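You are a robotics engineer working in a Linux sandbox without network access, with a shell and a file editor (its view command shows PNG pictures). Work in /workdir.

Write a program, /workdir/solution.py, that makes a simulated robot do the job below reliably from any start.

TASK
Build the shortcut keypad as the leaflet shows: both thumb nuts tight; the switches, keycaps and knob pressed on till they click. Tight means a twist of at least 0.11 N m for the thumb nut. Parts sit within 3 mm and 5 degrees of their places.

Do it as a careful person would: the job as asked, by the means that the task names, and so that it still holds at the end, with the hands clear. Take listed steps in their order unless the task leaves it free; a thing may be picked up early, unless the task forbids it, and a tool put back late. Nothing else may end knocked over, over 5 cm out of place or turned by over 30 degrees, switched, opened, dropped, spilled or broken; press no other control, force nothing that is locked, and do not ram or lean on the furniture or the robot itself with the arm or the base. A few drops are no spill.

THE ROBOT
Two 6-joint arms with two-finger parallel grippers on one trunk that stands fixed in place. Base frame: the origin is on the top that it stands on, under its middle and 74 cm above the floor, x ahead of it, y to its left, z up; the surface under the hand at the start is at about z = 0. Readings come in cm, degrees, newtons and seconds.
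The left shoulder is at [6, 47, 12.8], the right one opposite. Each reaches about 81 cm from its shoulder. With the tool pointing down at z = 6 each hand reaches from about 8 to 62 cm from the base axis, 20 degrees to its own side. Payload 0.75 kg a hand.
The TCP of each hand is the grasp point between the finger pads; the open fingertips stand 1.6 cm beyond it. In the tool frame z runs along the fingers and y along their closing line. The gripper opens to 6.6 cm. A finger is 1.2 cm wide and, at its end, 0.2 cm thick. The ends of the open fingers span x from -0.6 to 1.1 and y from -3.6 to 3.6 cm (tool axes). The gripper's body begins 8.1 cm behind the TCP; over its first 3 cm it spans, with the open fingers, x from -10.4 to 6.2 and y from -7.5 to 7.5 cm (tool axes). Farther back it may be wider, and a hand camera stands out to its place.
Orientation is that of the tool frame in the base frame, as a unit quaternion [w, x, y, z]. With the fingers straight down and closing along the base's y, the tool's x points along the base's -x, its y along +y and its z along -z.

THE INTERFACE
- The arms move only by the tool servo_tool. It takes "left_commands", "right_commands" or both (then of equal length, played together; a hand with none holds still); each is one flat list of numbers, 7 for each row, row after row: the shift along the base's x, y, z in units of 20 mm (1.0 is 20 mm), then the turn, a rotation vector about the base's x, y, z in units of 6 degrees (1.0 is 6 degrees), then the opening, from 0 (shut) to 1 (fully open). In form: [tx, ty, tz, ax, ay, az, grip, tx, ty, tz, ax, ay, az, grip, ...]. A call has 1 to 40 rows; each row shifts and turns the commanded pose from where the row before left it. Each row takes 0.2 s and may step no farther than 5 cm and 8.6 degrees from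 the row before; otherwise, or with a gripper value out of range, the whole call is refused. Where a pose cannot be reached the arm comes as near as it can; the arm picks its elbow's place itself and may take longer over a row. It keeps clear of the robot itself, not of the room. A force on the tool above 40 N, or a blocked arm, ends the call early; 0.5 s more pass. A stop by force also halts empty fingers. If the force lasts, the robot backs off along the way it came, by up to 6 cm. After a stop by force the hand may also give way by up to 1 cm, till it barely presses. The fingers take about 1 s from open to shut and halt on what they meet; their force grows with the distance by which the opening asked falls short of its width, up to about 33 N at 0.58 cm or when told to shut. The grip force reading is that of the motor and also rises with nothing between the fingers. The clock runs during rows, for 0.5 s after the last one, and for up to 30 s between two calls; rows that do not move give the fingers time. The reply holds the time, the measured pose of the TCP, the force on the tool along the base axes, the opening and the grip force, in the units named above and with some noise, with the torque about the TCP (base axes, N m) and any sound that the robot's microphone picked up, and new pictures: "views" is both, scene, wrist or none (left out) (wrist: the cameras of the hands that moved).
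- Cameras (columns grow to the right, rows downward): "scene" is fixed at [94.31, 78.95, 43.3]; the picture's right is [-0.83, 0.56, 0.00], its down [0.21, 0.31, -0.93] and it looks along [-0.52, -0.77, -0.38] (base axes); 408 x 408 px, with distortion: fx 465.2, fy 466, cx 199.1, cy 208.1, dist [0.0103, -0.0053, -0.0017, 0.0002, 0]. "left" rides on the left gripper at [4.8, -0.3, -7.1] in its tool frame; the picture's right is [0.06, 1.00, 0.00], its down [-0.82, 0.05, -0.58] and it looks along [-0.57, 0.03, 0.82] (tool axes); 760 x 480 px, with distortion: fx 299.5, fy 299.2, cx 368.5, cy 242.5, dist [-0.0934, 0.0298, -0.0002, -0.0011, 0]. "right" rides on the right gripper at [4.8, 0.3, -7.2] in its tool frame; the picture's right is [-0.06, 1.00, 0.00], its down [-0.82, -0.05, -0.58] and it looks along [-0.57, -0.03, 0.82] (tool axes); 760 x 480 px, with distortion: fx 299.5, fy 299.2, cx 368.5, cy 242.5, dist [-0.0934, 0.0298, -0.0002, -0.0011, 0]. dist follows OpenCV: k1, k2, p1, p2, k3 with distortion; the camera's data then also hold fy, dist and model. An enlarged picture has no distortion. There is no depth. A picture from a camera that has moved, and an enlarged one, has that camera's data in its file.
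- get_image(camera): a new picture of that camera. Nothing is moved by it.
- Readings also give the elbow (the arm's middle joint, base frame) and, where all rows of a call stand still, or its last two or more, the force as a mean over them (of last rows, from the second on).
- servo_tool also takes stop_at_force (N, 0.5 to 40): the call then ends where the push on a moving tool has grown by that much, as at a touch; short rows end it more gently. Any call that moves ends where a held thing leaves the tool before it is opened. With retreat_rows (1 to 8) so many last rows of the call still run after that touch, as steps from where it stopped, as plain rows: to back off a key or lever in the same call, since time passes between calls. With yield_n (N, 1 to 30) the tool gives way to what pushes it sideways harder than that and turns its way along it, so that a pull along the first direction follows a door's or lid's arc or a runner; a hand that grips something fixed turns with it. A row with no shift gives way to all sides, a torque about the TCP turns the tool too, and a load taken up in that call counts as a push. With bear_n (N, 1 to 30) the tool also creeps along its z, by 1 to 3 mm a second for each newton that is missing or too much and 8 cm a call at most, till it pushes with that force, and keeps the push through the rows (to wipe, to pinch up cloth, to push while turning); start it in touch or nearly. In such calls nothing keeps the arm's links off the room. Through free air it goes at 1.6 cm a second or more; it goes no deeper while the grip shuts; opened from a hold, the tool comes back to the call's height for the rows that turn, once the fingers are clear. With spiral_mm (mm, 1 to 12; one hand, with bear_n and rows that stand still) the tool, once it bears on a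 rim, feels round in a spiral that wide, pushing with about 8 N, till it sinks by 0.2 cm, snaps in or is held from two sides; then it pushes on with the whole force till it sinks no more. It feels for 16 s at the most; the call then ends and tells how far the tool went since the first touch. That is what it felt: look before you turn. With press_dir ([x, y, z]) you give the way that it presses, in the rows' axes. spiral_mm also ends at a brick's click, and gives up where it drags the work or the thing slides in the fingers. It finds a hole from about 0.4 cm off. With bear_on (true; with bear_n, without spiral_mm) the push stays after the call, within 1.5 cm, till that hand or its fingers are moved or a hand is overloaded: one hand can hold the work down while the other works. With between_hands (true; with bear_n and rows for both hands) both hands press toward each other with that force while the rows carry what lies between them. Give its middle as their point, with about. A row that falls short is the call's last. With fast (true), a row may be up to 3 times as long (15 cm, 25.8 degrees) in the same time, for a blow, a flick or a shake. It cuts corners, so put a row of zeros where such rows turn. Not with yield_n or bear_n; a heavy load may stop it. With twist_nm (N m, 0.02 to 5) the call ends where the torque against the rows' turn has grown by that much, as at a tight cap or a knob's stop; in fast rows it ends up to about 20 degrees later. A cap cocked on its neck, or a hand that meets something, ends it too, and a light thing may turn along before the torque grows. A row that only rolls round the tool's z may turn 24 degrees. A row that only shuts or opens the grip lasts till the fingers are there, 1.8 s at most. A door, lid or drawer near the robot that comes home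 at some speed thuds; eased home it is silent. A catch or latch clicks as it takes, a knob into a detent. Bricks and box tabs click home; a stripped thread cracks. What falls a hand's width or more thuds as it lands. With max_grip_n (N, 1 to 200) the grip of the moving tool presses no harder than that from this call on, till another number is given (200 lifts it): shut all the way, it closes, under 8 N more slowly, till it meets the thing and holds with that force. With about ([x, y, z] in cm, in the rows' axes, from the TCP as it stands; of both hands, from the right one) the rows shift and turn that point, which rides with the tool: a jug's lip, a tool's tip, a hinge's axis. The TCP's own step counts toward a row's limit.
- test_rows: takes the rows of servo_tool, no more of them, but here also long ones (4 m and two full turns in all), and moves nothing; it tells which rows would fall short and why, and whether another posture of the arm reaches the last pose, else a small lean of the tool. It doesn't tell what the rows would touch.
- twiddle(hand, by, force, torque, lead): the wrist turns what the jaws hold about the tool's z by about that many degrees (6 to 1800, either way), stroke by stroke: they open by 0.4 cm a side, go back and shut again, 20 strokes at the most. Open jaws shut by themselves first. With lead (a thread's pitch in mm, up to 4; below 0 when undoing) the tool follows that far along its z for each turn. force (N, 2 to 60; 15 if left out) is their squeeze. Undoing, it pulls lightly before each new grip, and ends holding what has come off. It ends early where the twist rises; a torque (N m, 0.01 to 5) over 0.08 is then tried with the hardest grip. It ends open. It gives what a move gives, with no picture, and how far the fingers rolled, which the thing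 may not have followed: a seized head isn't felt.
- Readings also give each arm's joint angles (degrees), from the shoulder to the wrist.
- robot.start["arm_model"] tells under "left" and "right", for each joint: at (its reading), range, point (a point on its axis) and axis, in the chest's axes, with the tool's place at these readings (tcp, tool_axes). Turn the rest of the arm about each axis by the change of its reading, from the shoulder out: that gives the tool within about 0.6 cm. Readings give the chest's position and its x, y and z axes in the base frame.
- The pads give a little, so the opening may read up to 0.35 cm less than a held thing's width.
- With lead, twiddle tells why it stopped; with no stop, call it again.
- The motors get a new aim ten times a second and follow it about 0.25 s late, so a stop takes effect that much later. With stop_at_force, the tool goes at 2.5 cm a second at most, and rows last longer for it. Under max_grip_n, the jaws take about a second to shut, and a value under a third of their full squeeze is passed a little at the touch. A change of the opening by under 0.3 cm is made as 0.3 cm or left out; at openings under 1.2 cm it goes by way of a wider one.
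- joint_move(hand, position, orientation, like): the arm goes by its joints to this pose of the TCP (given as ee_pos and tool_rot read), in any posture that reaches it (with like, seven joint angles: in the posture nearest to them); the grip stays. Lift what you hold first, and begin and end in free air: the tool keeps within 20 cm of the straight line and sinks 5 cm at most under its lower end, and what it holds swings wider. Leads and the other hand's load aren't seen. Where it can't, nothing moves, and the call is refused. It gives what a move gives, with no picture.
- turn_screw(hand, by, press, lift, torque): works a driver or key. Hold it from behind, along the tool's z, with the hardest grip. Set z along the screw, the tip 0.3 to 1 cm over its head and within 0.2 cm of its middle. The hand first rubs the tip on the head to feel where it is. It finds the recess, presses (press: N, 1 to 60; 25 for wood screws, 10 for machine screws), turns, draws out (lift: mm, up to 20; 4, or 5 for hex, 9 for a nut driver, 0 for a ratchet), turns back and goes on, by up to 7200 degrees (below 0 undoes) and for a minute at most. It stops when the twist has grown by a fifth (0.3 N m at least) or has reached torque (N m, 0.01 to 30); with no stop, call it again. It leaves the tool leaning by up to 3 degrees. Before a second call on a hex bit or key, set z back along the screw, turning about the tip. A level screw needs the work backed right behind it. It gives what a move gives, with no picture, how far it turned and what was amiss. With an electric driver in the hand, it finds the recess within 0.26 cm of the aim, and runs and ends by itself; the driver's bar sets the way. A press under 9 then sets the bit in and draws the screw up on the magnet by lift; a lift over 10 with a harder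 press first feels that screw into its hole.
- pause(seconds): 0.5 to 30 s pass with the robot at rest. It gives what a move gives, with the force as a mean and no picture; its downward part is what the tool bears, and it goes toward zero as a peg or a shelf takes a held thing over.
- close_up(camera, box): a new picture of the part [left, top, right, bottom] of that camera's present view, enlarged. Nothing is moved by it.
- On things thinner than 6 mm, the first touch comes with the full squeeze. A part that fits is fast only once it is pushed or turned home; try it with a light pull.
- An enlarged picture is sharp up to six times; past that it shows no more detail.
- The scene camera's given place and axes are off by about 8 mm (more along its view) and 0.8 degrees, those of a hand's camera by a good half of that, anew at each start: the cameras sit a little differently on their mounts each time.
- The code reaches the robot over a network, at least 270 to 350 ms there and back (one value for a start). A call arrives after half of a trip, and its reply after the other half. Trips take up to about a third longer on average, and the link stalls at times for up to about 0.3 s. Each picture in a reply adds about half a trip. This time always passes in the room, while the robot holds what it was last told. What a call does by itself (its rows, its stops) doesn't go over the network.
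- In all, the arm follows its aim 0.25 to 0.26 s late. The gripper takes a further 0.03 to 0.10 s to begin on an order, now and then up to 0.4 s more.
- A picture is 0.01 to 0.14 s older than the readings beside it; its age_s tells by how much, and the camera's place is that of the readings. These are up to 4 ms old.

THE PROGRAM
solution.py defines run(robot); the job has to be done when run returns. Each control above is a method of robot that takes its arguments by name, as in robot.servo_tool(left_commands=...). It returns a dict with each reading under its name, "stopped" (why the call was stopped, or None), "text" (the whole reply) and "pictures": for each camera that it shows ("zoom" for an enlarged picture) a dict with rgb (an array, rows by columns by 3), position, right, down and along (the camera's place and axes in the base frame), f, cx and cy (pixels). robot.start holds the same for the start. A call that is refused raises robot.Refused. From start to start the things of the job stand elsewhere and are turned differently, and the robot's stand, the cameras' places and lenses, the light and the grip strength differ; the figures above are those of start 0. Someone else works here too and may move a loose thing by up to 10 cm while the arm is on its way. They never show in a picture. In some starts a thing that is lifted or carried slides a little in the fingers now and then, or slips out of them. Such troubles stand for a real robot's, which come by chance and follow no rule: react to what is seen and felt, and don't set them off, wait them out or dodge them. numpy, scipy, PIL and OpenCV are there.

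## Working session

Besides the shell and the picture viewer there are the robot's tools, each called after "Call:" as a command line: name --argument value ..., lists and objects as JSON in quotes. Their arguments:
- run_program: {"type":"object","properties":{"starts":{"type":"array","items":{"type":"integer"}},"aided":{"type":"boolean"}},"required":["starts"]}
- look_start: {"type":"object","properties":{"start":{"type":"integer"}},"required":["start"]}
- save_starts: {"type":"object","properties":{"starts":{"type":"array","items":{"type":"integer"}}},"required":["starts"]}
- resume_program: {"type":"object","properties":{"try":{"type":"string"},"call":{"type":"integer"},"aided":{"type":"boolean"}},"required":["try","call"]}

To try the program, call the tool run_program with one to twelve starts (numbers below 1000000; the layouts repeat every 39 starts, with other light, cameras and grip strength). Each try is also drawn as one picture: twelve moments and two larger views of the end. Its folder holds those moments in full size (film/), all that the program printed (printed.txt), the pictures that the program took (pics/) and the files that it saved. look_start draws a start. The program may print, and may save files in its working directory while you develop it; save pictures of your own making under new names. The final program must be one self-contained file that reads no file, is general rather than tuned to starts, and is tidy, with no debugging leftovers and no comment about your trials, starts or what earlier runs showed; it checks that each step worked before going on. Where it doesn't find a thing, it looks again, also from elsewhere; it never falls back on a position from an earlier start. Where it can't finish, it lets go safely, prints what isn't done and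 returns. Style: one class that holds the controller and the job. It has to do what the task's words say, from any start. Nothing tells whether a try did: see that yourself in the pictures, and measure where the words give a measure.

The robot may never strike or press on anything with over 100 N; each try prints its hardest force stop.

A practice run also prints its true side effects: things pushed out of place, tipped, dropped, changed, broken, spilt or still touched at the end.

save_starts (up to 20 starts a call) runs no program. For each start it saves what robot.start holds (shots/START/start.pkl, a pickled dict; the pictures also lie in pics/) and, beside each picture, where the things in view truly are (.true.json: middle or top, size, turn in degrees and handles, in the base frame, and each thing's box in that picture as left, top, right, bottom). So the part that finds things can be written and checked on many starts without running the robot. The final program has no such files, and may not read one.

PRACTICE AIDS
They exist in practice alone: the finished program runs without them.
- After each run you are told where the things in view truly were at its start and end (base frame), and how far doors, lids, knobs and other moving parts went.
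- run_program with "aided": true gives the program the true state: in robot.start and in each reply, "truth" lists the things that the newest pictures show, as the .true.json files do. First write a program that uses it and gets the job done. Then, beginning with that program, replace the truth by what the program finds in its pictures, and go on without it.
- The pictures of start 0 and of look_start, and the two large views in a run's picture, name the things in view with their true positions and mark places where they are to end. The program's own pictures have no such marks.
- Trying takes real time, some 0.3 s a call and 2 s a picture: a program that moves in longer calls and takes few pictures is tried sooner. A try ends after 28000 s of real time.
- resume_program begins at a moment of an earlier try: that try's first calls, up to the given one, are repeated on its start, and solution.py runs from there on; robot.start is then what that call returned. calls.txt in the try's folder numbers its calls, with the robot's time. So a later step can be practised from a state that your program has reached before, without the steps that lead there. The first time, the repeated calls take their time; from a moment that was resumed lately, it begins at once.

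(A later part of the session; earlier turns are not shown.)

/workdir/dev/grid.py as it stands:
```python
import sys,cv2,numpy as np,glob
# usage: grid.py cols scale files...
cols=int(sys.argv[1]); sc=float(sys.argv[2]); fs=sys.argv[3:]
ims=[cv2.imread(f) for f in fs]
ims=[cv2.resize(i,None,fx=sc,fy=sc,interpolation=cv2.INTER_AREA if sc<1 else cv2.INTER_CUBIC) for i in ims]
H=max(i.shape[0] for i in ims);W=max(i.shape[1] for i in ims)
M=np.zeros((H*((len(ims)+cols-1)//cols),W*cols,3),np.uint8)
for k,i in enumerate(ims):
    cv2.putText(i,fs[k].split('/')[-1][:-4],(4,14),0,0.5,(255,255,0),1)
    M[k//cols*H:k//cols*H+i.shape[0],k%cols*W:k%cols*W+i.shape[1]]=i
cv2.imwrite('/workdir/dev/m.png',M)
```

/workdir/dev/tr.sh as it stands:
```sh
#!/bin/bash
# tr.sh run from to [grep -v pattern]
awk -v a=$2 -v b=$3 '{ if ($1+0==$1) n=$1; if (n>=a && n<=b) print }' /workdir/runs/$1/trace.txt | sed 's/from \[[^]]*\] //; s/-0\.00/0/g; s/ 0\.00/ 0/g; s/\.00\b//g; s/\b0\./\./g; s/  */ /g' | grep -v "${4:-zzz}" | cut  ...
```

Call:
run_program --starts '[1,12,0,16]' --aided true

```text
start 1: the program ran to its end; ended at 1569 s after 763 calls; force stops 0; side effects: none; picture: runs/029_start1/film.png
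truly, at the start (base frame, cm): keypad case middle [43.8, -1.9, 1.6], turned 89.0 degrees; brass weight middle [52.7, -28.0, 0.9], turned 90.0 degrees; keypad board middle [46.7, -27.9, 2.0], turned 90.0 degrees; switch plate middle [39.5, -27.9, 1.5], turned 90.0 degrees; thumb nut middle [53.6, 17.3, 1.1], turned 93.0 degrees; thumb nut middle [53.2, 23.8, 1.1], turned 93.0 degrees; key switch middle [47.7, 16.4, 1.2], turned 93.0 degrees; key switch middle [47.4, 21.4, 1.2], turned 93.0 degrees; key switch middle [47.1, 26.4, 1.2], turned 93.0 degrees; key switch middle [46.8, 31.4, 1.2], turned 93.0 degrees; red keycap middle [41.3, 26.1, 1.0], turned 93.0 degrees; yellow keycap middle [41.9, 16.1, 1.0], turned 93.0 degrees; green keycap middle [41.0, 31.0, 1.0], turned 93.0 degrees; blue keycap middle [41.6, 21.1, 1.0], turned 93.0 degrees; volume knob middle [52.8, 30.8, 1.3], turned 93.0 degrees; leaflet middle [16.0, 0.8, 13.3], turned 90.0 degrees
truly, at the end (base frame, cm): keypad case middle [31.8, 1.1, 1.6], turned 81.0 degrees; keypad board middle [31.8, 1.0, 2.3], turned 81.0 degrees; switch plate middle [31.8, 1.0, 2.0], turned 81.0 degrees; thumb nut middle [32.7, 9.6, 3.0], turned 72.0 degrees; thumb nut middle [30.0, -7.3, 3.0], turned 72.0 degrees; key switch middle [32.1, 2.8, 2.5], turned 80.0 degrees; red keycap middle [30.9, -4.3, 3.5], turned 80.0 degrees; yellow keycap middle [31.3, -1.9, 3.5], turned 81.0 degrees; green keycap middle [31.7, 0.4, 3.5], turned 80.0 degrees; blue keycap middle [32.1, 2.8, 3.5], turned 80.0 degrees; volume knob middle [52.8, 30.8, 1.3], turned 93.0 degrees; keypad board tray middle [45.9, -27.9, 0.7], turned 90.0 degrees; keypad switch tray middle [48.0, 24.0, 0.6], turned 93.0 degrees; yellow t-shirt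 middle [27.9, 45.2, 3.1], its own corners (two of the hem, then the upper outer ends) [[24.5, 48.0, 0.2], [30.3, 46.9, 0.1], [36.5, 48.4, 0.1], [23.1, 41.5, 0.1]], the middle of its top edge [33.5, 43.6, 2.2], 20% lying open; shirt tray middle [44.5, 69.2, 0.6], turned 90.0 degrees; leaflet middle [16.0, 0.8, 13.3], turned 90.0 degrees
Setback with the thumb nut: the thumb nut is not where it was expected.
Setback with the thumb nut: the case is not where it was expected.
Setback with the knob: no loose knob is to be seen.
Setback with the knob: no loose knob is to be seen.
Setback with the knob: the case is nowhere to be seen.
Setback with the knob: the case is nowhere to be seen.
Setback with the knob: the case is nowhere to be seen.
Stopped, as the knob could not be mounted. Not mounted: knob.
mounted 13 cpu 69

start 12: the program ran to its end; ended at 1367 s after 690 calls; force stops 0; side effects: none; picture: runs/029_start12/film.png
truly, at the start (base frame, cm): keypad case middle [52.4, 2.5, 1.6], turned 90.0 degrees; brass weight middle [59.3, -21.6, 0.9], turned 94.0 degrees; keypad board middle [53.3, -22.1, 2.0], turned 94.0 degrees; switch plate middle [46.2, -22.6, 1.5], turned 94.0 degrees; thumb nut middle [55.0, 21.2, 1.1], turned 82.0 degrees; thumb nut middle [55.8, 27.7, 1.1], turned 82.0 degrees; key switch middle [49.0, 21.5, 1.2], turned 82.0 degrees; key switch middle [49.6, 26.5, 1.2], turned 82.0 degrees; key switch middle [50.3, 31.4, 1.2], turned 82.0 degrees; key switch middle [50.9, 36.4, 1.2], turned 82.0 degrees; red keycap middle [44.5, 32.2, 1.0], turned 82.0 degrees; yellow keycap middle [43.2, 22.3, 1.0], turned 82.0 degrees; green keycap middle [45.2, 37.2, 1.0], turned 82.0 degrees; blue keycap middle [43.9, 27.2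, 1.0], turned 82.0 degrees; volume knob middle [56.8, 34.6, 1.3], turned 82.0 degrees; leaflet middle [21.2, 0.4, 13.3], turned 104.0 degrees
truly, at the end (base frame, cm): keypad case middle [37.1, 10.4, 1.6], turned 98.0 degrees; switch plate middle [37.1, 10.4, 2.0], turned 98.0 degrees; thumb nut middle [37.8, 1.8, 3.0], turned 84.0 degrees; thumb nut middle [35.5, 18.8, 3.0], turned 76.0 degrees; key switch middle [36.8, 12.2, 2.5], turned 98.0 degrees; red keycap middle [37.8, 5.1, 3.5], turned 98.0 degrees; yellow keycap middle [37.5, 7.4, 3.5], turned 98.0 degrees; green keycap middle [37.2, 9.8, 3.5], turned 98.0 degrees; blue keycap middle [36.8, 12.2, 3.5], turned 98.0 degrees; volume knob middle [36.4, 15.4, 3.3], turned 98.0 degrees; keypad switch tray middle [51.1, 28.9, 0.6], turned 83.0 degrees; yellow t-shirt middle [32.9, 50.2, 3.1], its own corners (two of the hem, then the upper outer ends) [[29.5, 53.0, 0.2], [35.3, 51.9, 0.1], [41.5, 53.4, 0.1], [28.1, 46.5, 0.1]], the middle of its top edge [38.5, 48.6, 2.2], 20% lying open; keypad board tray middle [52.6, -22.1, 0.7], turned 94.0 degrees; folded yellow t-shirt middle [49.2, 74.7, 3.5], turned 91.0 degrees; leaflet middle [21.1, 0.4, 13.3], turned 104.0 degrees; shirt tray middle [49.5, 74.2, 0.6], turned 90.0 degrees
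Setback with the yellow keycap: the yellow keycap is not where it was expected.
The keypad is built.
mounted 14 cpu 38

start 0: the program ran to its end; ended at 294 s after 109 calls; force stops 0; side effects: none; picture: runs/029_start0/film.png
truly, at the start (base frame, cm): keypad case middle [48.9, 7.2, 1.6], turned 65.0 degrees; brass weight middle [56.2, -17.9, 0.9], turned 103.0 degrees; keypad board middle [50.3, -19.2, 2.0], turned 103.0 degrees; switch plate middle [43.3, -20.8, 1.5], turned 103.0 degrees; thumb nut middle [60.2, 27.7, 1.1], turned 100.0 degrees; thumb nut middle [59.0, 34.1, 1.1], turned 100.0 degrees; key switch middle [54.4, 26.1, 1.2], turned 100.0 degrees; key switch middle [53.4, 31.0, 1.2], turned 100.0 degrees; key switch middle [52.5, 35.9, 1.2], turned 100.0 degrees; key switch middle [51.6, 40.9, 1.2], turned 100.0 degrees; red keycap middle [46.8, 34.9, 1.0], turned 100.0 degrees; yellow keycap middle [48.7, 25.0, 1.0], turned 100.0 degrees; green keycap middle [45.9, 39.8, 1.0], turned 100.0 degrees; blue keycap middle [47.7, 30.0, 1.0], turned 100.0 degrees; volume knob middle [57.7, 41.0, 1.3], turned 100.0 degrees; leaflet middle [22.0, 9.6, 13.3], turned 92.0 degrees
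truly, at the end (base frame, cm): keypad case middle [39.9, 4.2, 1.6], turned 86.0 degrees; brass weight middle [39.9, 4.5, 1.3], turned 86.0 degrees; keypad board middle [50.3, -19.2, 2.0], turned 103.0 degrees; switch plate middle [43.3, -20.8, 1.5], turned 103.0 degrees; thumb nut middle [60.2, 27.7, 1.1], turned 100.0 degrees; thumb nut middle [59.0, 34.1, 1.1], turned 100.0 degrees; key switch middle [54.4, 26.1, 1.2], turned 100.0 degrees; key switch middle [53.4, 31.0, 1.2], turned 100.0 degrees; key switch middle [52.5, 35.9, 1.2], turned 100.0 degrees; key switch middle [51.6, 40.9, 1.2], turned 100.0 degrees; red keycap middle [46.8, 34.9, 1.0], turned 100.0 degrees; yellow keycap middle [48.7, 25.0, 1.0], turned 100.0 degrees; green keycap middle [45.9, 39.8, 1.0], turned 100.0 degrees; blue keycap middle [47.7, 30.0, 1.0], turned 100.0 degrees; volume knob middle [57.7, 41.0, 1.3], turned 100.0 degrees; keypad switch tray middle [53.8, 33.6, 0.6], turned 100.0 degrees
Setback with the brass weight: the brass weight is not in its place.
Setback with the brass weight: the brass weight is not where it was expected.
Setback with the brass weight: no loose brass weight is to be seen.
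Setback with the brass weight: no loose brass weight is to be seen.
Setback with the brass weight: no loose brass weight is to be seen.
Stopped, as the brass weight could not be mounted. Not mounted: brass weight, board, switch plate, thumb nut, thumb nut, key switch, key switch, key switch, key switch, red keycap, yellow keycap, green keycap, blue keycap, knob.
mounted 0 cpu 30

start 16: the program ran to its end; ended at 343 s after 141 calls; force stops 0; side effects: none; picture: runs/029_start16/film.png
truly, at the start (base frame, cm): keypad case middle [49.5, -8.0, 1.6], turned 102.0 degrees; brass weight middle [58.7, -34.7, 0.9], turned 100.0 degrees; keypad board middle [52.7, -35.7, 2.0], turned 100.0 degrees; switch plate middle [45.7, -36.9, 1.5], turned 100.0 degrees; thumb nut middle [56.7, 12.0, 1.1], turned 90.0 degrees; thumb nut middle [56.7, 18.5, 1.1], turned 90.0 degrees; key switch middle [50.7, 11.5, 1.2], turned 90.0 degrees; key switch middle [50.7, 16.5, 1.2], turned 90.0 degrees; key switch middle [50.7, 21.5, 1.2], turned 90.0 degrees; key switch middle [50.7, 26.5, 1.2], turned 90.0 degrees; red keycap middle [44.9, 21.5, 1.0], turned 90.0 degrees; yellow keycap middle [44.9, 11.5, 1.0], turned 90.0 degrees; green keycap middle [44.9, 26.5, 1.0], turned 90.0 degrees; blue keycap middle [44.9, 16.5, 1.0], turned 90.0 degrees; volume knob middle [56.7, 25.5, 1.3], turned 90.0 degrees; leaflet middle [23.5, -9.7, 13.3], turned 77.0 degrees
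truly, at the end (base frame, cm): keypad case middle [41.2, -6.3, 1.6], turned 92.0 degrees; keypad board middle [41.5, -6.3, 3.0], turned 92.0 degrees; switch plate middle [45.7, -36.9, 1.5], turned 100.0 degrees; thumb nut middle [56.7, 12.0, 1.1], turned 90.0 degrees; thumb nut middle [56.7, 18.5, 1.1], turned 90.0 degrees; key switch middle [50.7, 11.5, 1.2], turned 90.0 degrees; key switch middle [50.7, 16.5, 1.2], turned 90.0 degrees; key switch middle [50.7, 21.5, 1.2], turned 90.0 degrees; key switch middle [50.7, 26.5, 1.2], turned 90.0 degrees; red keycap middle [44.9, 21.5, 1.0], turned 90.0 degrees; yellow keycap middle [44.9, 11.5, 1.0], turned 90.0 degrees; green keycap middle [44.9, 26.5, 1.0], turned 90.0 degrees; blue keycap middle [44.9, 16.5, 1.0], turned 90.0 degrees; volume knob middle [56.7, 25.5, 1.3], turned 90.0 degrees; yellow t-shirt middle [32.9, 40.2, 3.1], its own corners (two of the hem, then the upper outer ends) [[29.5, 43.0, 0.2], [35.3, 41.9, 0.1], [41.5, 43.4, 0.1], [28.1, 36.5, 0.1]], the middle of its top edge [38.5, 38.6, 2.2], 20% lying open; keypad board tray middle [52.0, -35.9, 0.7], turned 100.0 degrees
Setback with the board: the board is not in its place.
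Setback with the board: the case is nowhere to be seen.
Setback with the board: the case is nowhere to be seen.
Setback with the board: the case is nowhere to be seen.
Setback with the board: the fingers missed the board.
Stopped, as the board could not be mounted. Not mounted: board, switch plate, thumb nut, thumb nut, key switch, key switch, key switch, key switch, red keycap, yellow keycap, green keycap, blue keycap, knob.
mounted 1 cpu 35
```

View /workdir/runs/029_start12/film.png

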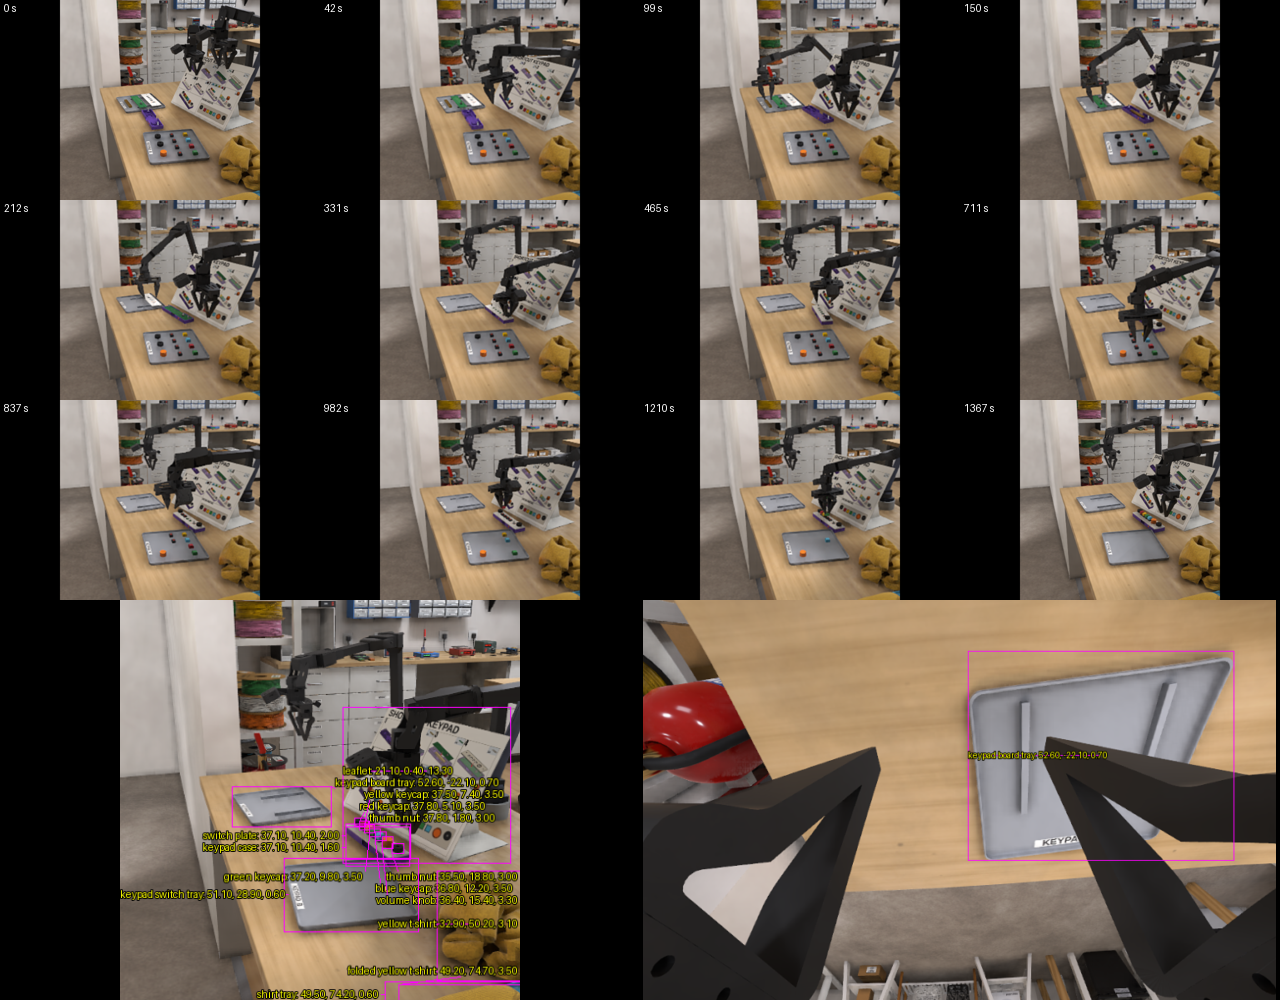

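```bash
cd /workdir; grep -n "== state" runs/029_start12/trace.txt | tr '\n' ';'; echo; grep "roll 5\|snap\|click" runs/029_start12/trace.txt | sed 's/\[[^]]*\] twist/twist/' | cut -c1-75 | tr '\n' ';'; echo; W=170 dev/tr.sh 029_start12 655 700 "fit tray\|level\|stroke_for\|fit knob.*share \.[0-5]" | tail -42
```

```text
48:== state 14 before weight 0 t 41.3;114:== state 53 before board 1 t 130.4;168:== state 83 before plate 2 t 193.7;221:== state 109 before nut 3 t 249.2;360:== state 221 before nut 4 t 456.3;525:== state 351 before switch 5 t 690.0;581:== state 394 before switch 6 t 781.8;631:== state 419 before switch 7 t 830.9;693:== state 456 before switch 8 t 898.3;743:== state 482 before red 9 t 945.0;811:== state 522 before yellow 10 t 1022.8;907:== state 579 before green 11 t 1142.0;970:== state 631 before blue 12 t 1247.1;1015:== state 660 before knob 13 t 1304.0;1068:== state 690 end t 1367.1;
 217  450.8    > roll 5 2.9 twist 0.319 F [1.3, -0.4, 10.1] op 2.21 {(8.6, ; 218  451.8    > roll 5 5.1 twist 0.365 F [2.1, -2.7, 11.1] op 2.21 {(8.6, ; 345  682.1    > roll 5 4.0 twist 0.090 F [6.2, -8.9, 12.7] op 2.29 {(8.6, ; 346  683.2    > roll 5 4.5 twist 0.185 F [5.8, -9.2, 12.0] op 2.25 {(8.6, ; 347  684.4    > roll 5 4.9 twist 0.260 F [-3.6, 5.3, 4.4] op 2.23 {(8.6, 0; 348  685.6    > roll 5 5.0 twist 0.314 F [3.1, -4.7, 10.0] op 2.21 {(8.6, ;   ! 389 servo_tool 775.7 None {'heard': 'snap'};   ! 414 servo_tool 824.2 None {'heard': 'snap'};   ! 451 servo_tool 891.6 None {'heard': 'snap'};   ! 477 servo_tool 938.3 None {'heard': 'snap'};   ! 518 servo_tool 1018.5 None {'heard': 'snap'};   ! 575 servo_tool 1137.5 None {'heard': 'snap'};   ! 626 servo_tool 1240.5 None {'heard': 'snap'};   ! 655 servo_tool 1297.3 None {'heard': 'snap'};   ! 684 servo_tool 1353.8 None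 {'heard': 'snap'};
 660 1304.0 press_on knob 5.08
 660 1304.0 find_part left knob
 661 1309.9 > mv l [51.06 26.66 16.39 -20 0 90] err [-.07 -.04 -.12 .12 .29 .24] F [-.9, .0, -1.9] sp 7.2
 662 1309.9 . fit knob [35.66 14.83 .45 0 0 83.49] share 0 n 0 true [57.0, 34.7, 1.3] 83.0 0 d [-21.34 -19.87]
 662 1309.9 spot_part view knob [51.06 28.83 .45] 22 -> None
 663 1313.7 > mv l [49.83 27.05 16.39 -16.38 11.47 55] err [.15 .07 -.05 .06 .11 .20] F [10.6, -2.6, 4.0] sp 4.7
 664 1313.7 . fit knob [56.99 34.59 .41 .02 0 83.33] share 1 n 26 true [57.0, 34.7, 1.3] 83.0 0 d [-.01 -.11]
 664 1313.7 spot_part view knob [51.07 28.76 .45] 22 -> [56.98 34.57 .45 0 0 83.33]
 664 1313.7 choose_grasp left knob [56.98 34.57 .45 0 0 83.33] ([36.22 15.09 2.60 0 0 97.80],[36.22 15.09 6 0 0 97.80]) -> [-.33 0 1.95 0 0 180]
 664 1313.7 pick left knob [56.98 34.57 .45 0 0 83.33] [-.33 0 1.95 0 0 180]
 665 1320.7 > mv l [56.94 34.24 7.40 0 0 -96.67] err [.15 -.09 .04 .39 -.03 .12] F [2.9, -1.1, .0] sp 4.8
 666 1320.7 . fit knob [56.99 34.58 .52 -.03 .05 83.33] share .85 n 23 true [57.0, 34.7, 1.3] 83.0 0 d [-.01 -.12]
 667 1320.7 . fit knob [57.01 34.61 .63 -.09 -.05 83.33] share .81 n 131 true [57.0, 34.7, 1.3] 83.0 0 d [.01 -.09]
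 668 1324.2 > mv l [56.98 34.28 4.58 0 0 -96.67] err [-.02 -.02 -.34 .12 .48 .12] F [8.5, -1.9, -.4] sp 5.5
 669 1324.2 . fit knob [57.01 34.64 .51 -.01 -.11 83.33] share .97 n 29 true [57.0, 34.7, 1.3] 83.0 0 d [.01 -.06]
 670 1324.2 . fit knob [57.03 34.65 .57 .05 -.06 83.33] share .81 n 136 true [57.0, 34.7, 1.3] 83.0 0 d [.03 -.05]
 671 1327.7 > st l [56.99 34.32 2.52 0 0 -96.67] True (.3 .9 .9 .1) F [5.3, -.9, -.2] sp 5.9
 672 1329.3 clasp knob 2.31 F [-4.2, .4, -.1]
 673 1331.8 > mv l [56.99 34.32 7.02 0 0 -96.67] err [-.06 -.06 -.53 .20 .56 -.28] F [14.2, -4.3, 1.1] sp 4.9 load z 4.44
 674 1331.8 . held knob True share .64 n 105 moved [.01 -.01 .01 .04 -.42 0] at [56.95 34.50 4.45 .45 .31 82.92] true [56.9, 34.6, 5.1] 83.0 0 d [.05 -.10]
 675 1337.4 > mv l [36.25 14.86 8.04 -.30 .18 -82.08] err [-.06 -.16 .58 -.27 -.22 -.03] F [3.5, -4.6, 1.3] sp 11.1 load z 6.58
 676 1337.4 . held knob True share .68 n 17 moved [0 0 0 -.02 .09 0] at [36.16 14.92 6.58 -.35 -.25 97.77] true [36.3, 15.3, 7.2] 98.0 1 d [-.14 -.38]
 676 1337.4 . fit case+plate [36.92 9.95 .08 -.36 -.12 98] share .99 n 144 true [37.1, 10.4, 1.6] 98.0 0 d [-.18 -.45]
 677 1340.3 > mv l [36.23 14.81 6.54 -.22 .21 -81.88] err [.03 -.05 .15 .08 -.05 .02] F [2.5, -3.4, .3] sp 10.0 load z 4.65
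 678 1340.3 . held knob True share .64 n 16 moved [0 .01 -.03 -.01 .04 0] at [36.21 14.99 4.63 .04 -.06 98.02] true [36.4, 15.3, 5.3] 98.0 1 d [-.19 -.31]
 678 1340.3 . fit case+plate [36.89 10.01 -.01 -.01 .01 97.98] share .99 n 144 true [37.1, 10.4, 1.6] 98.0 0 d [-.21 -.39]
 678 1340.3 lower_on left [5.08 0 0 0 0 0]
 681 1347.4 > st l [36.23 14.81 5.86 -.18 .22 -81.90] True (-.7 .7 -.6 .0) (-.1 .7 .3 .0) (.3 .2 -.4 .0) F [2.8, -2.3, -.9] sp 9.5
 682 1349.5 > mv l [36.23 14.81 5.06 -.18 .22 -81.90] err [-.01 .04 .05 .36 .28 .12] F [.5, -1.1, 3.1] sp 9.0 load z 3.05
 683 1351.6 > mv l [36.23 14.81 4.66 -.18 .22 -81.90] err [-.02 .05 .07 .19 .27 .12] F [2.1, -.1, 7.0] sp 8.7 load z 2.67
 ! 684 servo_tool 1353.8 None {'heard': 'snap'}
 684 1353.8 > mv l [36.23 14.81 4.36 -.18 .22 -81.90] err [-.02 .04 .26 .13 -.14 -.05] F [2.5, -1.0, 10.9] sp 8.5 load z 2.56
 684 1353.8 release left 2.50
 686 1358.3 > mv l [36.22 14.85 7.15 -.04 .08 -81.95] err [.03 -.06 .05 .08 .08 0] F [4.7, -5.8, .3] sp 10.4
 687 1360.4 > mv l [36.25 14.79 8.70 .04 .17 -81.95] err [.08 -.06 .02 .08 .09 0] F [3.1, -3.8, .8] sp 11.5
 688 1360.4 . fit case+plate [36.89 10.02 .01 .01 .01 97.95] share 1 n 156 true [37.1, 10.4, 1.6] 98.0 0 d [-.21 -.38]
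 689 1360.4 . fit knob [36.19 15.09 2.65 .07 .24 97.95] share .73 n 119 true [36.4, 15.4, 3.3] 98.0 0 d [-.21 -.31]
 689 1360.4 is_seated left knob [5.08 0 0 0 0 0] 2.60 -> True
The keypad is built.
 690 1367.1 > mv l [42.33 36 16.60 0 0 0] err [-.02 -.17 .36 -.51 -.51 .06] F [1.0, -1.4, .4] sp 14.5
== state 690 end t 1367.1
mounted 14 cpu 38
```

```bash
cd /workdir; grep -n "Setback\|== state" runs/029_start0/trace.txt | cut -c1-60 | head -4; W=200 dev/tr.sh 029_start0 44 75 "fit tray\|level\|stroke_for\|fit weight.*share \.[0-2]" | awk '/held/{p=1} p' | head -50
```

```text
50:== state 14 before weight 0 t 41.0
115:Setback with the brass weight: the brass weight is not i
151:Setback with the brass weight: the brass weight is not w
215:Setback with the brass weight: no loose brass weight is 
 48 118.2 . held weight True share .96 n 134 moved [.08 0 -.04 .01 .28 .06] at [55.50 -17.60 4.21 -.74 .86 104.54] true [55.9, -18.0, 4.8] 103.0 1 d [-.40 .40]
 49 123.4 > mv r [43.48 2.48 7.16 24.94 -2.56 -95.25] err [-.04 .06 -.07 -.17 .12 .23] F [-5.4, -6.7, -3.3] sp 2.9 load z 5.43
 50 123.4 . held weight True share .89 n 125 moved [0 .01 -.01 .09 -.41 -.05] at [43.54 3.63 5.42 .24 .17 84.87] true [44.0, 2.9, 5.5] 84.0 2 d [-.46 .73]
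 50 123.4 . fit case [39.29 4.97 .27 -.75 -.19 88.30] share .70 n 145 true [39.9, 4.2, 1.6] 86.0 0 d [-.61 .77]
 51 127.2 > mv r [39.23 3.97 3.97 24.64 -1.03 -91.56] err [-.21 .08 .22 .21 .05 .19] F [-2.3, -3.0, -1.6] sp 4.6 load z 2.53
 52 127.2 . held weight True share .99 n 139 moved [-.03 0 .06 .17 .34 .02] at [39.05 5.11 2.59 -.13 .23 88.51] true [39.6, 4.4, 2.7] 87.0 3 d [-.55 .71]
 52 127.2 . fit case [39.26 5.29 .23 .16 -.08 88.36] share .63 n 156 true [39.9, 4.2, 1.6] 86.0 0 d [-.64 1.09]
 53 130.0 > st r [39.21 4.22 2.90 24.97 -1.19 -91.49] True (-.0 .2 1.5 -.2) F [1.7, 2.0, .7] sp 4.8
 53 130.0 release right 5
 55 134.0 > mv r [39.21 4.25 8.06 24.67 -1.06 -91.74] err [.06 .08 -.24 .08 .08 .02] F [-1.3, -1.9, -1.8] sp 3.6
 56 134.0 . fit case [39.54 5.32 .06 1.15 .08 87.29] share .96 n 310 true [39.9, 4.2, 1.6] 86.0 0 d [-.36 1.12]
 56 134.0 . fit weight [39.58 5.35 .64 3.61 .05 87.74] share 1 n 103 true [39.9, 4.5, 1.3] 86.0 3 d [-.32 .85]
 56 134.0 is_seated right weight [0 0 0 0 0 0] .47 -> False
Setback with the brass weight: the brass weight is not in its place.
 56 134.0 recover
 57 136.9 > mv r [39.27 4.33 10 23.61 -1.05 -91.71] err [-.01 .12 -.13 .16 -.03 .15] F [6.4, 10.8, 1.3] sp 2.7
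 58 143.2 > mv r [42.33 -36 16.60 0 0 0] err [.08 .05 .71 .40 -.81 .29] F [-.5, -.8, -.4] sp 14.5
 59 147.3 > mv l [36.92 12.37 16.60 0 0 -70] err [-.04 -.03 -.01 -.08 -.15 -.14] F [2.6, -4.2, 2.0] sp 7.1
 60 147.3 . fit case [40.01 3.84 -.58 -3.09 -3.05 84.07] share .69 n 224 true [39.9, 4.2, 1.6] 86.0 0 d [.11 -.36]
 60 147.3 . fit case [40.92 13.09 -.47 .41 -1.41 83.33] share .34 n 113 true [39.9, 4.2, 1.6] 86.0 0 d [1.02 8.89]
 60 147.3 . fit case [42.79 20.62 -.43 -.31 -1.27 75.61] share .24 n 69 true [39.9, 4.2, 1.6] 86.0 0 d [2.89 16.42]
 60 147.3 . fit case [39.89 1.44 -.88 -.35 -.38 84.97] share .51 n 139 true [39.9, 4.2, 1.6] 86.0 0 d [-.01 -2.76]
 60 147.3 . fit case [33.41 14.46 .01 .25 .01 152.39] share .02 n 40 true [39.9, 4.2, 1.6] 86.0 0 d [-6.49 10.26]
 60 147.3 . fit case [40.09 3.84 -.49 -1.94 -8.45 84.85] share .82 n 270 true [39.9, 4.2, 1.6] 86.0 0 d [.19 -.36]
 60 147.3 . fit case [40.09 3.84 -.49 -1.95 -8.43 84.85] share .81 n 269 true [39.9, 4.2, 1.6] 86.0 0 d [.19 -.36]
 60 147.3 . fit case [40.09 3.84 -.49 -1.95 -8.48 84.85] share .82 n 270 true [39.9, 4.2, 1.6] 86.0 0 d [.19 -.36]
 60 147.3 . fit case [39.94 3.85 -.50 -3.18 -.37 83.81] share .72 n 230 true [39.9, 4.2, 1.6] 86.0 0 d [.04 -.35]
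 60 147.3 find_large left case .. [39.55 5.16 0 0 0 87.29] -70 -> [39.83 4.81 0 0 0 83.81]
 60 147.3 bring_case 0
 60 147.3 lay_in weight
 60 147.3 find_part right weight
 61 153.5 > mv l [42.33 36 16.60 0 0 0] err [-.01 .01 -.08 -.12 -.04 .17] F [3.6, -.7, -.3] sp 14.5
 62 158.6 > mv r [27.35 .95 16.60 0 0 20] err [.03 .21 -.10 -.41 .16 .02] F [-4.7, -10.3, -4.8] sp 1.7
 63 158.6 . fit weight [41.68 4.68 .49 .07 -.02 82.46] share .74 n 31 true [39.9, 4.5, 1.3] 86.0 3 d [1.78 .18]
 63 158.6 . fit weight [42.32 9.47 .50 .07 -.02 82.34] share .58 n 19 true [39.9, 4.5, 1.3] 86.0 3 d [2.42 4.97]
 63 158.6 . fit weight [41.13 1.13 .49 -.13 .03 79.59] share .54 n 15 true [39.9, 4.5, 1.3] 86.0 3 d [1.23 -3.37]
 63 158.6 . fit weight [42.80 13.09 .47 0 -.01 82.99] share .53 n 10 true [39.9, 4.5, 1.3] 86.0 3 d [2.90 8.59]
 63 158.6 . fit weight [33.80 2.88 .46 .12 0 90.65] share .51 n 22 true [39.9, 4.5, 1.3] 86.0 3 d [-6.10 -1.62]
 63 158.6 . fit weight [41.56 -2.53 .45 .02 0 92.93] share .47 n 7 true [39.9, 4.5, 1.3] 86.0 3 d [1.66 -7.03]
 63 158.6 . fit weight [33.86 -2.52 .47 .11 0 90.78] share .47 n 27 true [39.9, 4.5, 1.3] 86.0 3 d [-6.04 -7.02]
 63 158.6 spot_part view weight [39.26 5.28 .47] 15 -> [41.70 4.68 .47 0 0 82.46]
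 63 158.6 choose_grasp right weight [41.70 4.68 .47 0 0 82.46] ([43.81 4.38 5.50 0 0 83.81],[35.85 5.24 5.50 0 0 83.81]) -> [-.98 0 1.76 0 -25 180]
 63 158.6 pick right weight [41.70 4.68 .47 0 0 82.46] [-.98 0 1.76 0 -25 180]
 64 165.7 > mv r [41.57 3.71 7.23 24.78 -3.28 -97.54] err [-.13 .03 -.19 -.44 .32 -.05] F [-.8, .3, .2] sp 3.3
 65 165.7 . fit weight [42.92 4.46 .47 -.01 .02 87.36] share .55 n 46 true [39.9, 4.5, 1.3] 86.0 3 d [3.02 -.04]
 66 170.0 > mv r [42.87 3.48 4.23 24.97 -1.15 -92.64] err [.03 -.05 .02 -.03 .20 .07] F [-7.1, -8.6, -2.6] sp 2.8
 67 170.0 . fit weight [42.92 4.46 .47 0 0 87.69] share .44 n 58 true [39.9, 4.5, 1.3] 86.0 3 d [3.02 -.04]
Setback with the brass weight: the brass weight is not where it was expected.
 67 170.0 recover
 68 173.3 > mv r [42.90 3.43 10 24.94 -.94 -92.62] err [-.02 -.16 -.74 -.81 .37 -.13] F [1.4, 1.7, -1.6] sp 1.5
```

```bash
cd /workdir; awk '/lay_in board/{p=1} /Setback/{n++} p&&n<2' runs/029_start16/trace.txt | awk '/clasp/{p=1} p' | sed 's/from \[[^]]*\] //; s/-0\.00/0/g; s/ 0\.00/ 0/g; s/\.00\b//g; s/\b0\./\./g; s/  */ /g' | cut -c1-180 | head -60
```

```text
 81 184.6 clasp board 4.23 F [.2, .3, .0]
 82 187.1 > mv r [52.89 -36.49 6.78 14.81 2.39 -80.82] err [.12 .08 .03 .01 -.16 .02] F [5.3, .4, -.3] sp 9.5 load z 5.90
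 83 187.1 . held board True share .95 n 169 moved [.05 -.03 -.03 -.02 -.10 .05] at [52.92 -35.67 5.86 -.14 -.11 99.29] true [52.9, -35.6, 6.6] 100.0 0 d [.02 -.07]
 84 192.1 > mv r [45.32 -6.95 6.44 15.13 .55 -87.64] err [-.17 .01 -.28 -.30 .32 .06] F [-5.9, -4.6, -2.5] sp 5.1 load z 5.22
 85 192.1 . held board True share .97 n 172 moved [0 0 0 .05 -.02 .02] at [45.14 -6.20 5.22 -.28 .37 92.53] true [45.1, -6.1, 6.0] 93.0 1 d [.04 -.10]
 85 192.1 . fit case+weight [41.25 -6.50 -.09 .14 .05 92.29] share .83 n 138 true [41.3, -6.3, 1.6] 93.0 0 d [-.05 -.20]
 85 192.1 . level [41.26 -6.52 0 0 0 92.29] twist [-.52 .41 -2.28] lift .11
 86 194.9 > mv r [45.25 -7.11 4.44 15.12 .46 -87.82] err [-.11 .05 -.03 -.17 .09 .14] F [-6.1, -5.3, -1.7] sp 5.7 load z 3.47
 87 194.9 . held board True share .89 n 157 moved [.11 .02 .05 .03 .20 -.02] at [45.12 -6.20 3.52 -.37 .11 92.40] true [45.1, -6.2, 4.1] 93.0 0 d [.02 0]
 87 194.9 . fit case+weight [41.25 -6.49 .02 -.08 .02 92.28] share .71 n 154 true [41.3, -6.3, 1.6] 93.0 0 d [-.05 -.19]
 87 194.9 . level [41.26 -6.48 0 0 0 92.28] twist [-.47 .33 -2.28] lift .09
 88 200.0 > mv r [37.28 -7.51 4.38 15.32 .44 -87.80] err [-.04 .19 .18 -.03 -.01 -.21] F [3.1, 4.1, -.6] sp 1.8 load z 3.68
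 89 200.0 . held board True share .84 n 152 moved [.02 -.04 .02 -.11 -.05 .03] at [37.26 -6.43 3.70 .02 -.11 92.10] true [37.2, -6.6, 4.3] 92.0 0 d [.06 .17]
 89 200.0 . fit case+weight [41.33 -6.50 .05 -.07 -.05 92.37] share .64 n 136 true [41.3, -6.3, 1.6] 93.0 0 d [.03 -.20]
 89 200.0 . level [41.32 -6.49 0 0 0 92.37] twist [-.39 .31 -2.28] lift .04
 90 204.5 > mv r [41.28 -7.37 5.46 15.27 .55 -87.80] err [.02 -.05 .02 -.06 -.25 .16] F [-4.8, -3.3, -1.5] sp 6.2 load z 4.61
 91 204.5 . held board True share .85 n 153 moved [-.04 .02 -.10 .04 .33 -.04] at [41.30 -6.58 4.52 -.40 -.22 92.44] true [41.3, -6.6, 5.2] 93.0 0 d [0 .02]
 91 204.5 lower_on right [0 0 0 0 0 0] 8.60
 92 207.0 > st r [41.30 -7.33 4.55 15.60 .53 -87.75] True (.1 -.1 .9 .2) F [-5.5, -5.6, -2.8] sp 6.1
 93 209.2 > mv r [41.30 -7.33 3.50 15.60 .53 -87.75] err [.12 .20 .23 .25 -.18 -.21] F [.4, 1.7, 4.5] sp 5.9 load z 2.79
 94 211.5 > mv r [41.30 -7.33 2.50 15.60 .53 -87.75] err [.15 .22 .88 .90 -.65 -.35] F [1.2, 2.2, 17.0] sp 5.7 load z 2.45
 94 211.5 release right 5
 96 216.6 > mv r [41.46 -7.11 8.39 16.51 -.21 -88.09] err [.12 .14 -.13 .08 -.08 -.01] F [5.5, 4.9, -.1] sp 6.7
 97 216.6 . fit case [41.33 -6.34 .16 .22 .08 92.50] share .95 n 295 true [41.3, -6.3, 1.6] 93.0 0 d [.03 -.04]
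 97 216.6 . level [41.35 -6.37 0 0 0 92.50] twist [-.60 .42 -2.28] lift -.11
 97 216.6 . fit board [41.33 -6.71 1.23 3.32 .08 91.66] share .77 n 152 true [41.6, -6.3, 3.0] 92.0 23 d [-.27 -.41]
 97 216.6 is_seated right board [0 0 0 0 0 0] 1.60 -> False
Setback with the board: the board is not in its place.
 97 216.6 recover
 98 219.6 > mv r [41.58 -6.97 10 16.37 -.38 -88.08] err [.13 .02 .13 0 -.16 -.02] F [-.6, -.6, -1.1] sp 6.7
 99 227.2 > mv r [38.72 -13.58 16.60 0 0 70] err [.01 .01 .25 .10 -.12 -.10] F [1.6, 1.8, .3] sp 6.8
 100 227.2 . fit case+weight [30.35 -24.92 .06 .04 -.11 106.27] share .57 n 30 true [41.3, -6.3, 1.6] 93.0 0 d [-10.95 -18.62]
 100 227.2 . fit case+weight [41.26 -6.57 -.11 .80 .73 92.97] share .70 n 248 true [41.3, -6.3, 1.6] 93.0 0 d [-.04 -.27]
 100 227.2 . fit case+weight [46.52 -16.12 .03 .14 .18 90.87] share .20 n 107 true [41.3, -6.3, 1.6] 93.0 0 d [5.22 -9.82]
 100 227.2 . fit case+weight [36.76 -14.09 .21 .39 -1.91 93.63] share .12 n 56 true [41.3, -6.3, 1.6] 93.0 0 d [-4.54 -7.79]
 100 227.2 . fit case+weight [41.71 -23.84 -.11 -.19 .16 90.06] share .27 n 79 true [41.3, -6.3, 1.6] 93.0 0 d [.41 -17.54]
 100 227.2 . fit case+weight [41.34 -8.14 .14 .30 -4.13 92.83] share .46 n 205 true [41.3, -6.3, 1.6] 93.0 0 d [.04 -1.84]
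 100 227.2 . fit case+weight [41.26 -6.57 -.11 .83 .89 92.98] share .70 n 252 true [41.3, -6.3, 1.6] 93.0 0 d [-.04 -.27]
 100 227.2 . fit case+weight [41.26 -6.57 -.12 .84 .90 92.98] share .70 n 251 true [41.3, -6.3, 1.6] 93.0 0 d [-.04 -.27]
 101 231.9 > mv r [35.06 -10.77 16.60 0 0 35] err [0 .03 .18 .31 -.02 .17] F [5.6, 6.5, 3.1] sp 7.1
 102 231.9 . fit case+weight [41.32 -6.59 -.19 -.40 -.17 92.54] share .63 n 217 true [41.3, -6.3, 1.6] 93.0 0 d [.02 -.29]
 102 231.9 . fit case+weight [33.70 -13.37 .25 -.24 -1.17 47.56] share .06 n 54 true [41.3, -6.3, 1.6] 93.0 0 d [-7.60 -7.07]
 102 231.9 . fit case+weight [41.11 -2.84 -.12 .83 -.30 93.18] share .46 n 129 true [41.3, -6.3, 1.6] 93.0 0 d [-.19 3.46]
 102 231.9 . fit case+weight [41.82 -18.35 -.08 -1.13 -.44 92] share .26 n 148 true [41.3, -6.3, 1.6] 93.0 0 d [.52 -12.05]
 102 231.9 . fit case+weight [39.62 -23.64 .18 -.51 -.76 76.59] share .09 n 90 true [41.3, -6.3, 1.6] 93.0 0 d [-1.68 -17.34]
 102 231.9 . fit case+weight [41.33 -6.59 -.19 -.47 -.19 92.51] share .63 n 216 true [41.3, -6.3, 1.6] 93.0 0 d [.03 -.29]
 102 231.9 . fit case+weight [41.32 -6.59 -.19 -.46 -.17 92.51] share .64 n 216 true [41.3, -6.3, 1.6] 93.0 0 d [.02 -.29]
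 102 231.9 . fit case+weight [41.32 -6.59 -.19 -.47 -.16 92.51] share .64 n 215 true [41.3, -6.3, 1.6] 93.0 0 d [.02 -.29]
 103 237.7 > mv r [43.33 -13.78 16.60 0 0 105] err [0 -.05 -.21 -.16 .64 -.04] F [-2.8, -2.8, -3.4] sp 4.0
 104 237.7 . fit case+weight [36.23 -6.69 .66 .43 -3.11 92.43] share .34 n 146 true [41.3, -6.3, 1.6] 93.0 0 d [-5.07 -.39]
 104 237.7 . fit case+weight [41.79 -18.33 .08 -.50 .36 92.46] share .41 n 137 true [41.3, -6.3, 1.6] 93.0 0 d [.49 -12.03]
 104 237.7 . fit case+weight [41.09 -2.50 -.20 -1.14 .28 92.57] share .37 n 163 true [41.3, -6.3, 1.6] 93.0 0 d [-.21 3.80]
 104 237.7 . fit case+weight [36.39 -25.75 -.09 -1.53 .86 146.56] share .17 n 38 true [41.3, -6.3, 1.6] 93.0 0 d [-4.91 -19.45]
 104 237.7 . fit case+weight [45.14 -22.83 .05 -.38 .43 114.16] share .12 n 40 true [41.3, -6.3, 1.6] 93.0 0 d [3.84 -16.53]
 104 237.7 . fit case+weight [41.79 -18.36 .11 -.94 .42 92.48] share .40 n 139 true [41.3, -6.3, 1.6] 93.0 0 d [.49 -12.06]
 104 237.7 . fit case+weight [41.79 -18.34 .10 -.74 .23 92.41] share .30 n 80 true [41.3, -6.3, 1.6] 93.0 0 d [.49 -12.04]
 104 237.7 . fit case+weight [41.67 -15.42 .02 -.91 .71 92.70] share .24 n 73 true [41.3, -6.3, 1.6] 93.0 0 d [.37 -9.12]
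 105 244.5 > mv r [33.68 -6.37 16.60 0 0 0] err [-.09 .05 -.07 -.22 .08 -.11] F [-2.1, -3.7, -2.9] sp 4.7
 106 244.5 . fit case+weight [41.29 -6.58 -.19 -.38 -.21 92.69] share .62 n 178 true [41.3, -6.3, 1.6] 93.0 0 d [-.01 -.28]
 106 244.5 . fit case+weight [41.29 -.36 .12 -.22 1.22 89.17] share .21 n 85 true [41.3, -6.3, 1.6] 93.0 0 d [-.01 5.94]
```

```bash
cd /workdir; python3 dev/grid.py 2 1 runs/029_start0/v0052.jpg runs/029_start0/v0056.jpg runs/029_start16/v0089.jpg runs/029_start16/v0097.jpg; cat dev/lib.py
```

```text
import glob
exec(''.join(open(f).read() for f in sorted(glob.glob('/workdir/src/[a-f]_*.py')))+open('/workdir/src/dev_hooks.py').read())
import json
def rv(run, n):
    """view n of a run"""
    vs = sorted(glob.glob(f'/workdir/runs/{run}/v*.pkl')); ps = [p for p in sorted(glob.glob(f'/workdir/runs/{run}/pics/*.png'), key=lambda p: int(os.path.basename(p).split('_')[0])) if not os.path.basename(p).startswith('000_')]
    i = vs.index(f'/workdir/runs/{run}/v{n:04d}.pkl'); v = Record(**pickle.load(open(vs[i], 'rb')))
    v.rgb = cv2.GaussianBlur(cv2.imread(ps[i - len(vs)])[..., ::-1].astype(np.float32) / 255, (0, 0), 0.7); v.hsv = cv2.cvtColor(v.rgb, cv2.COLOR_RGB2HSV); v.maps = {}
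    return v
def views(run): return [int(p[-8:-4]) for p in sorted(glob.glob(f'/workdir/runs/{run}/v*.pkl'))]
```

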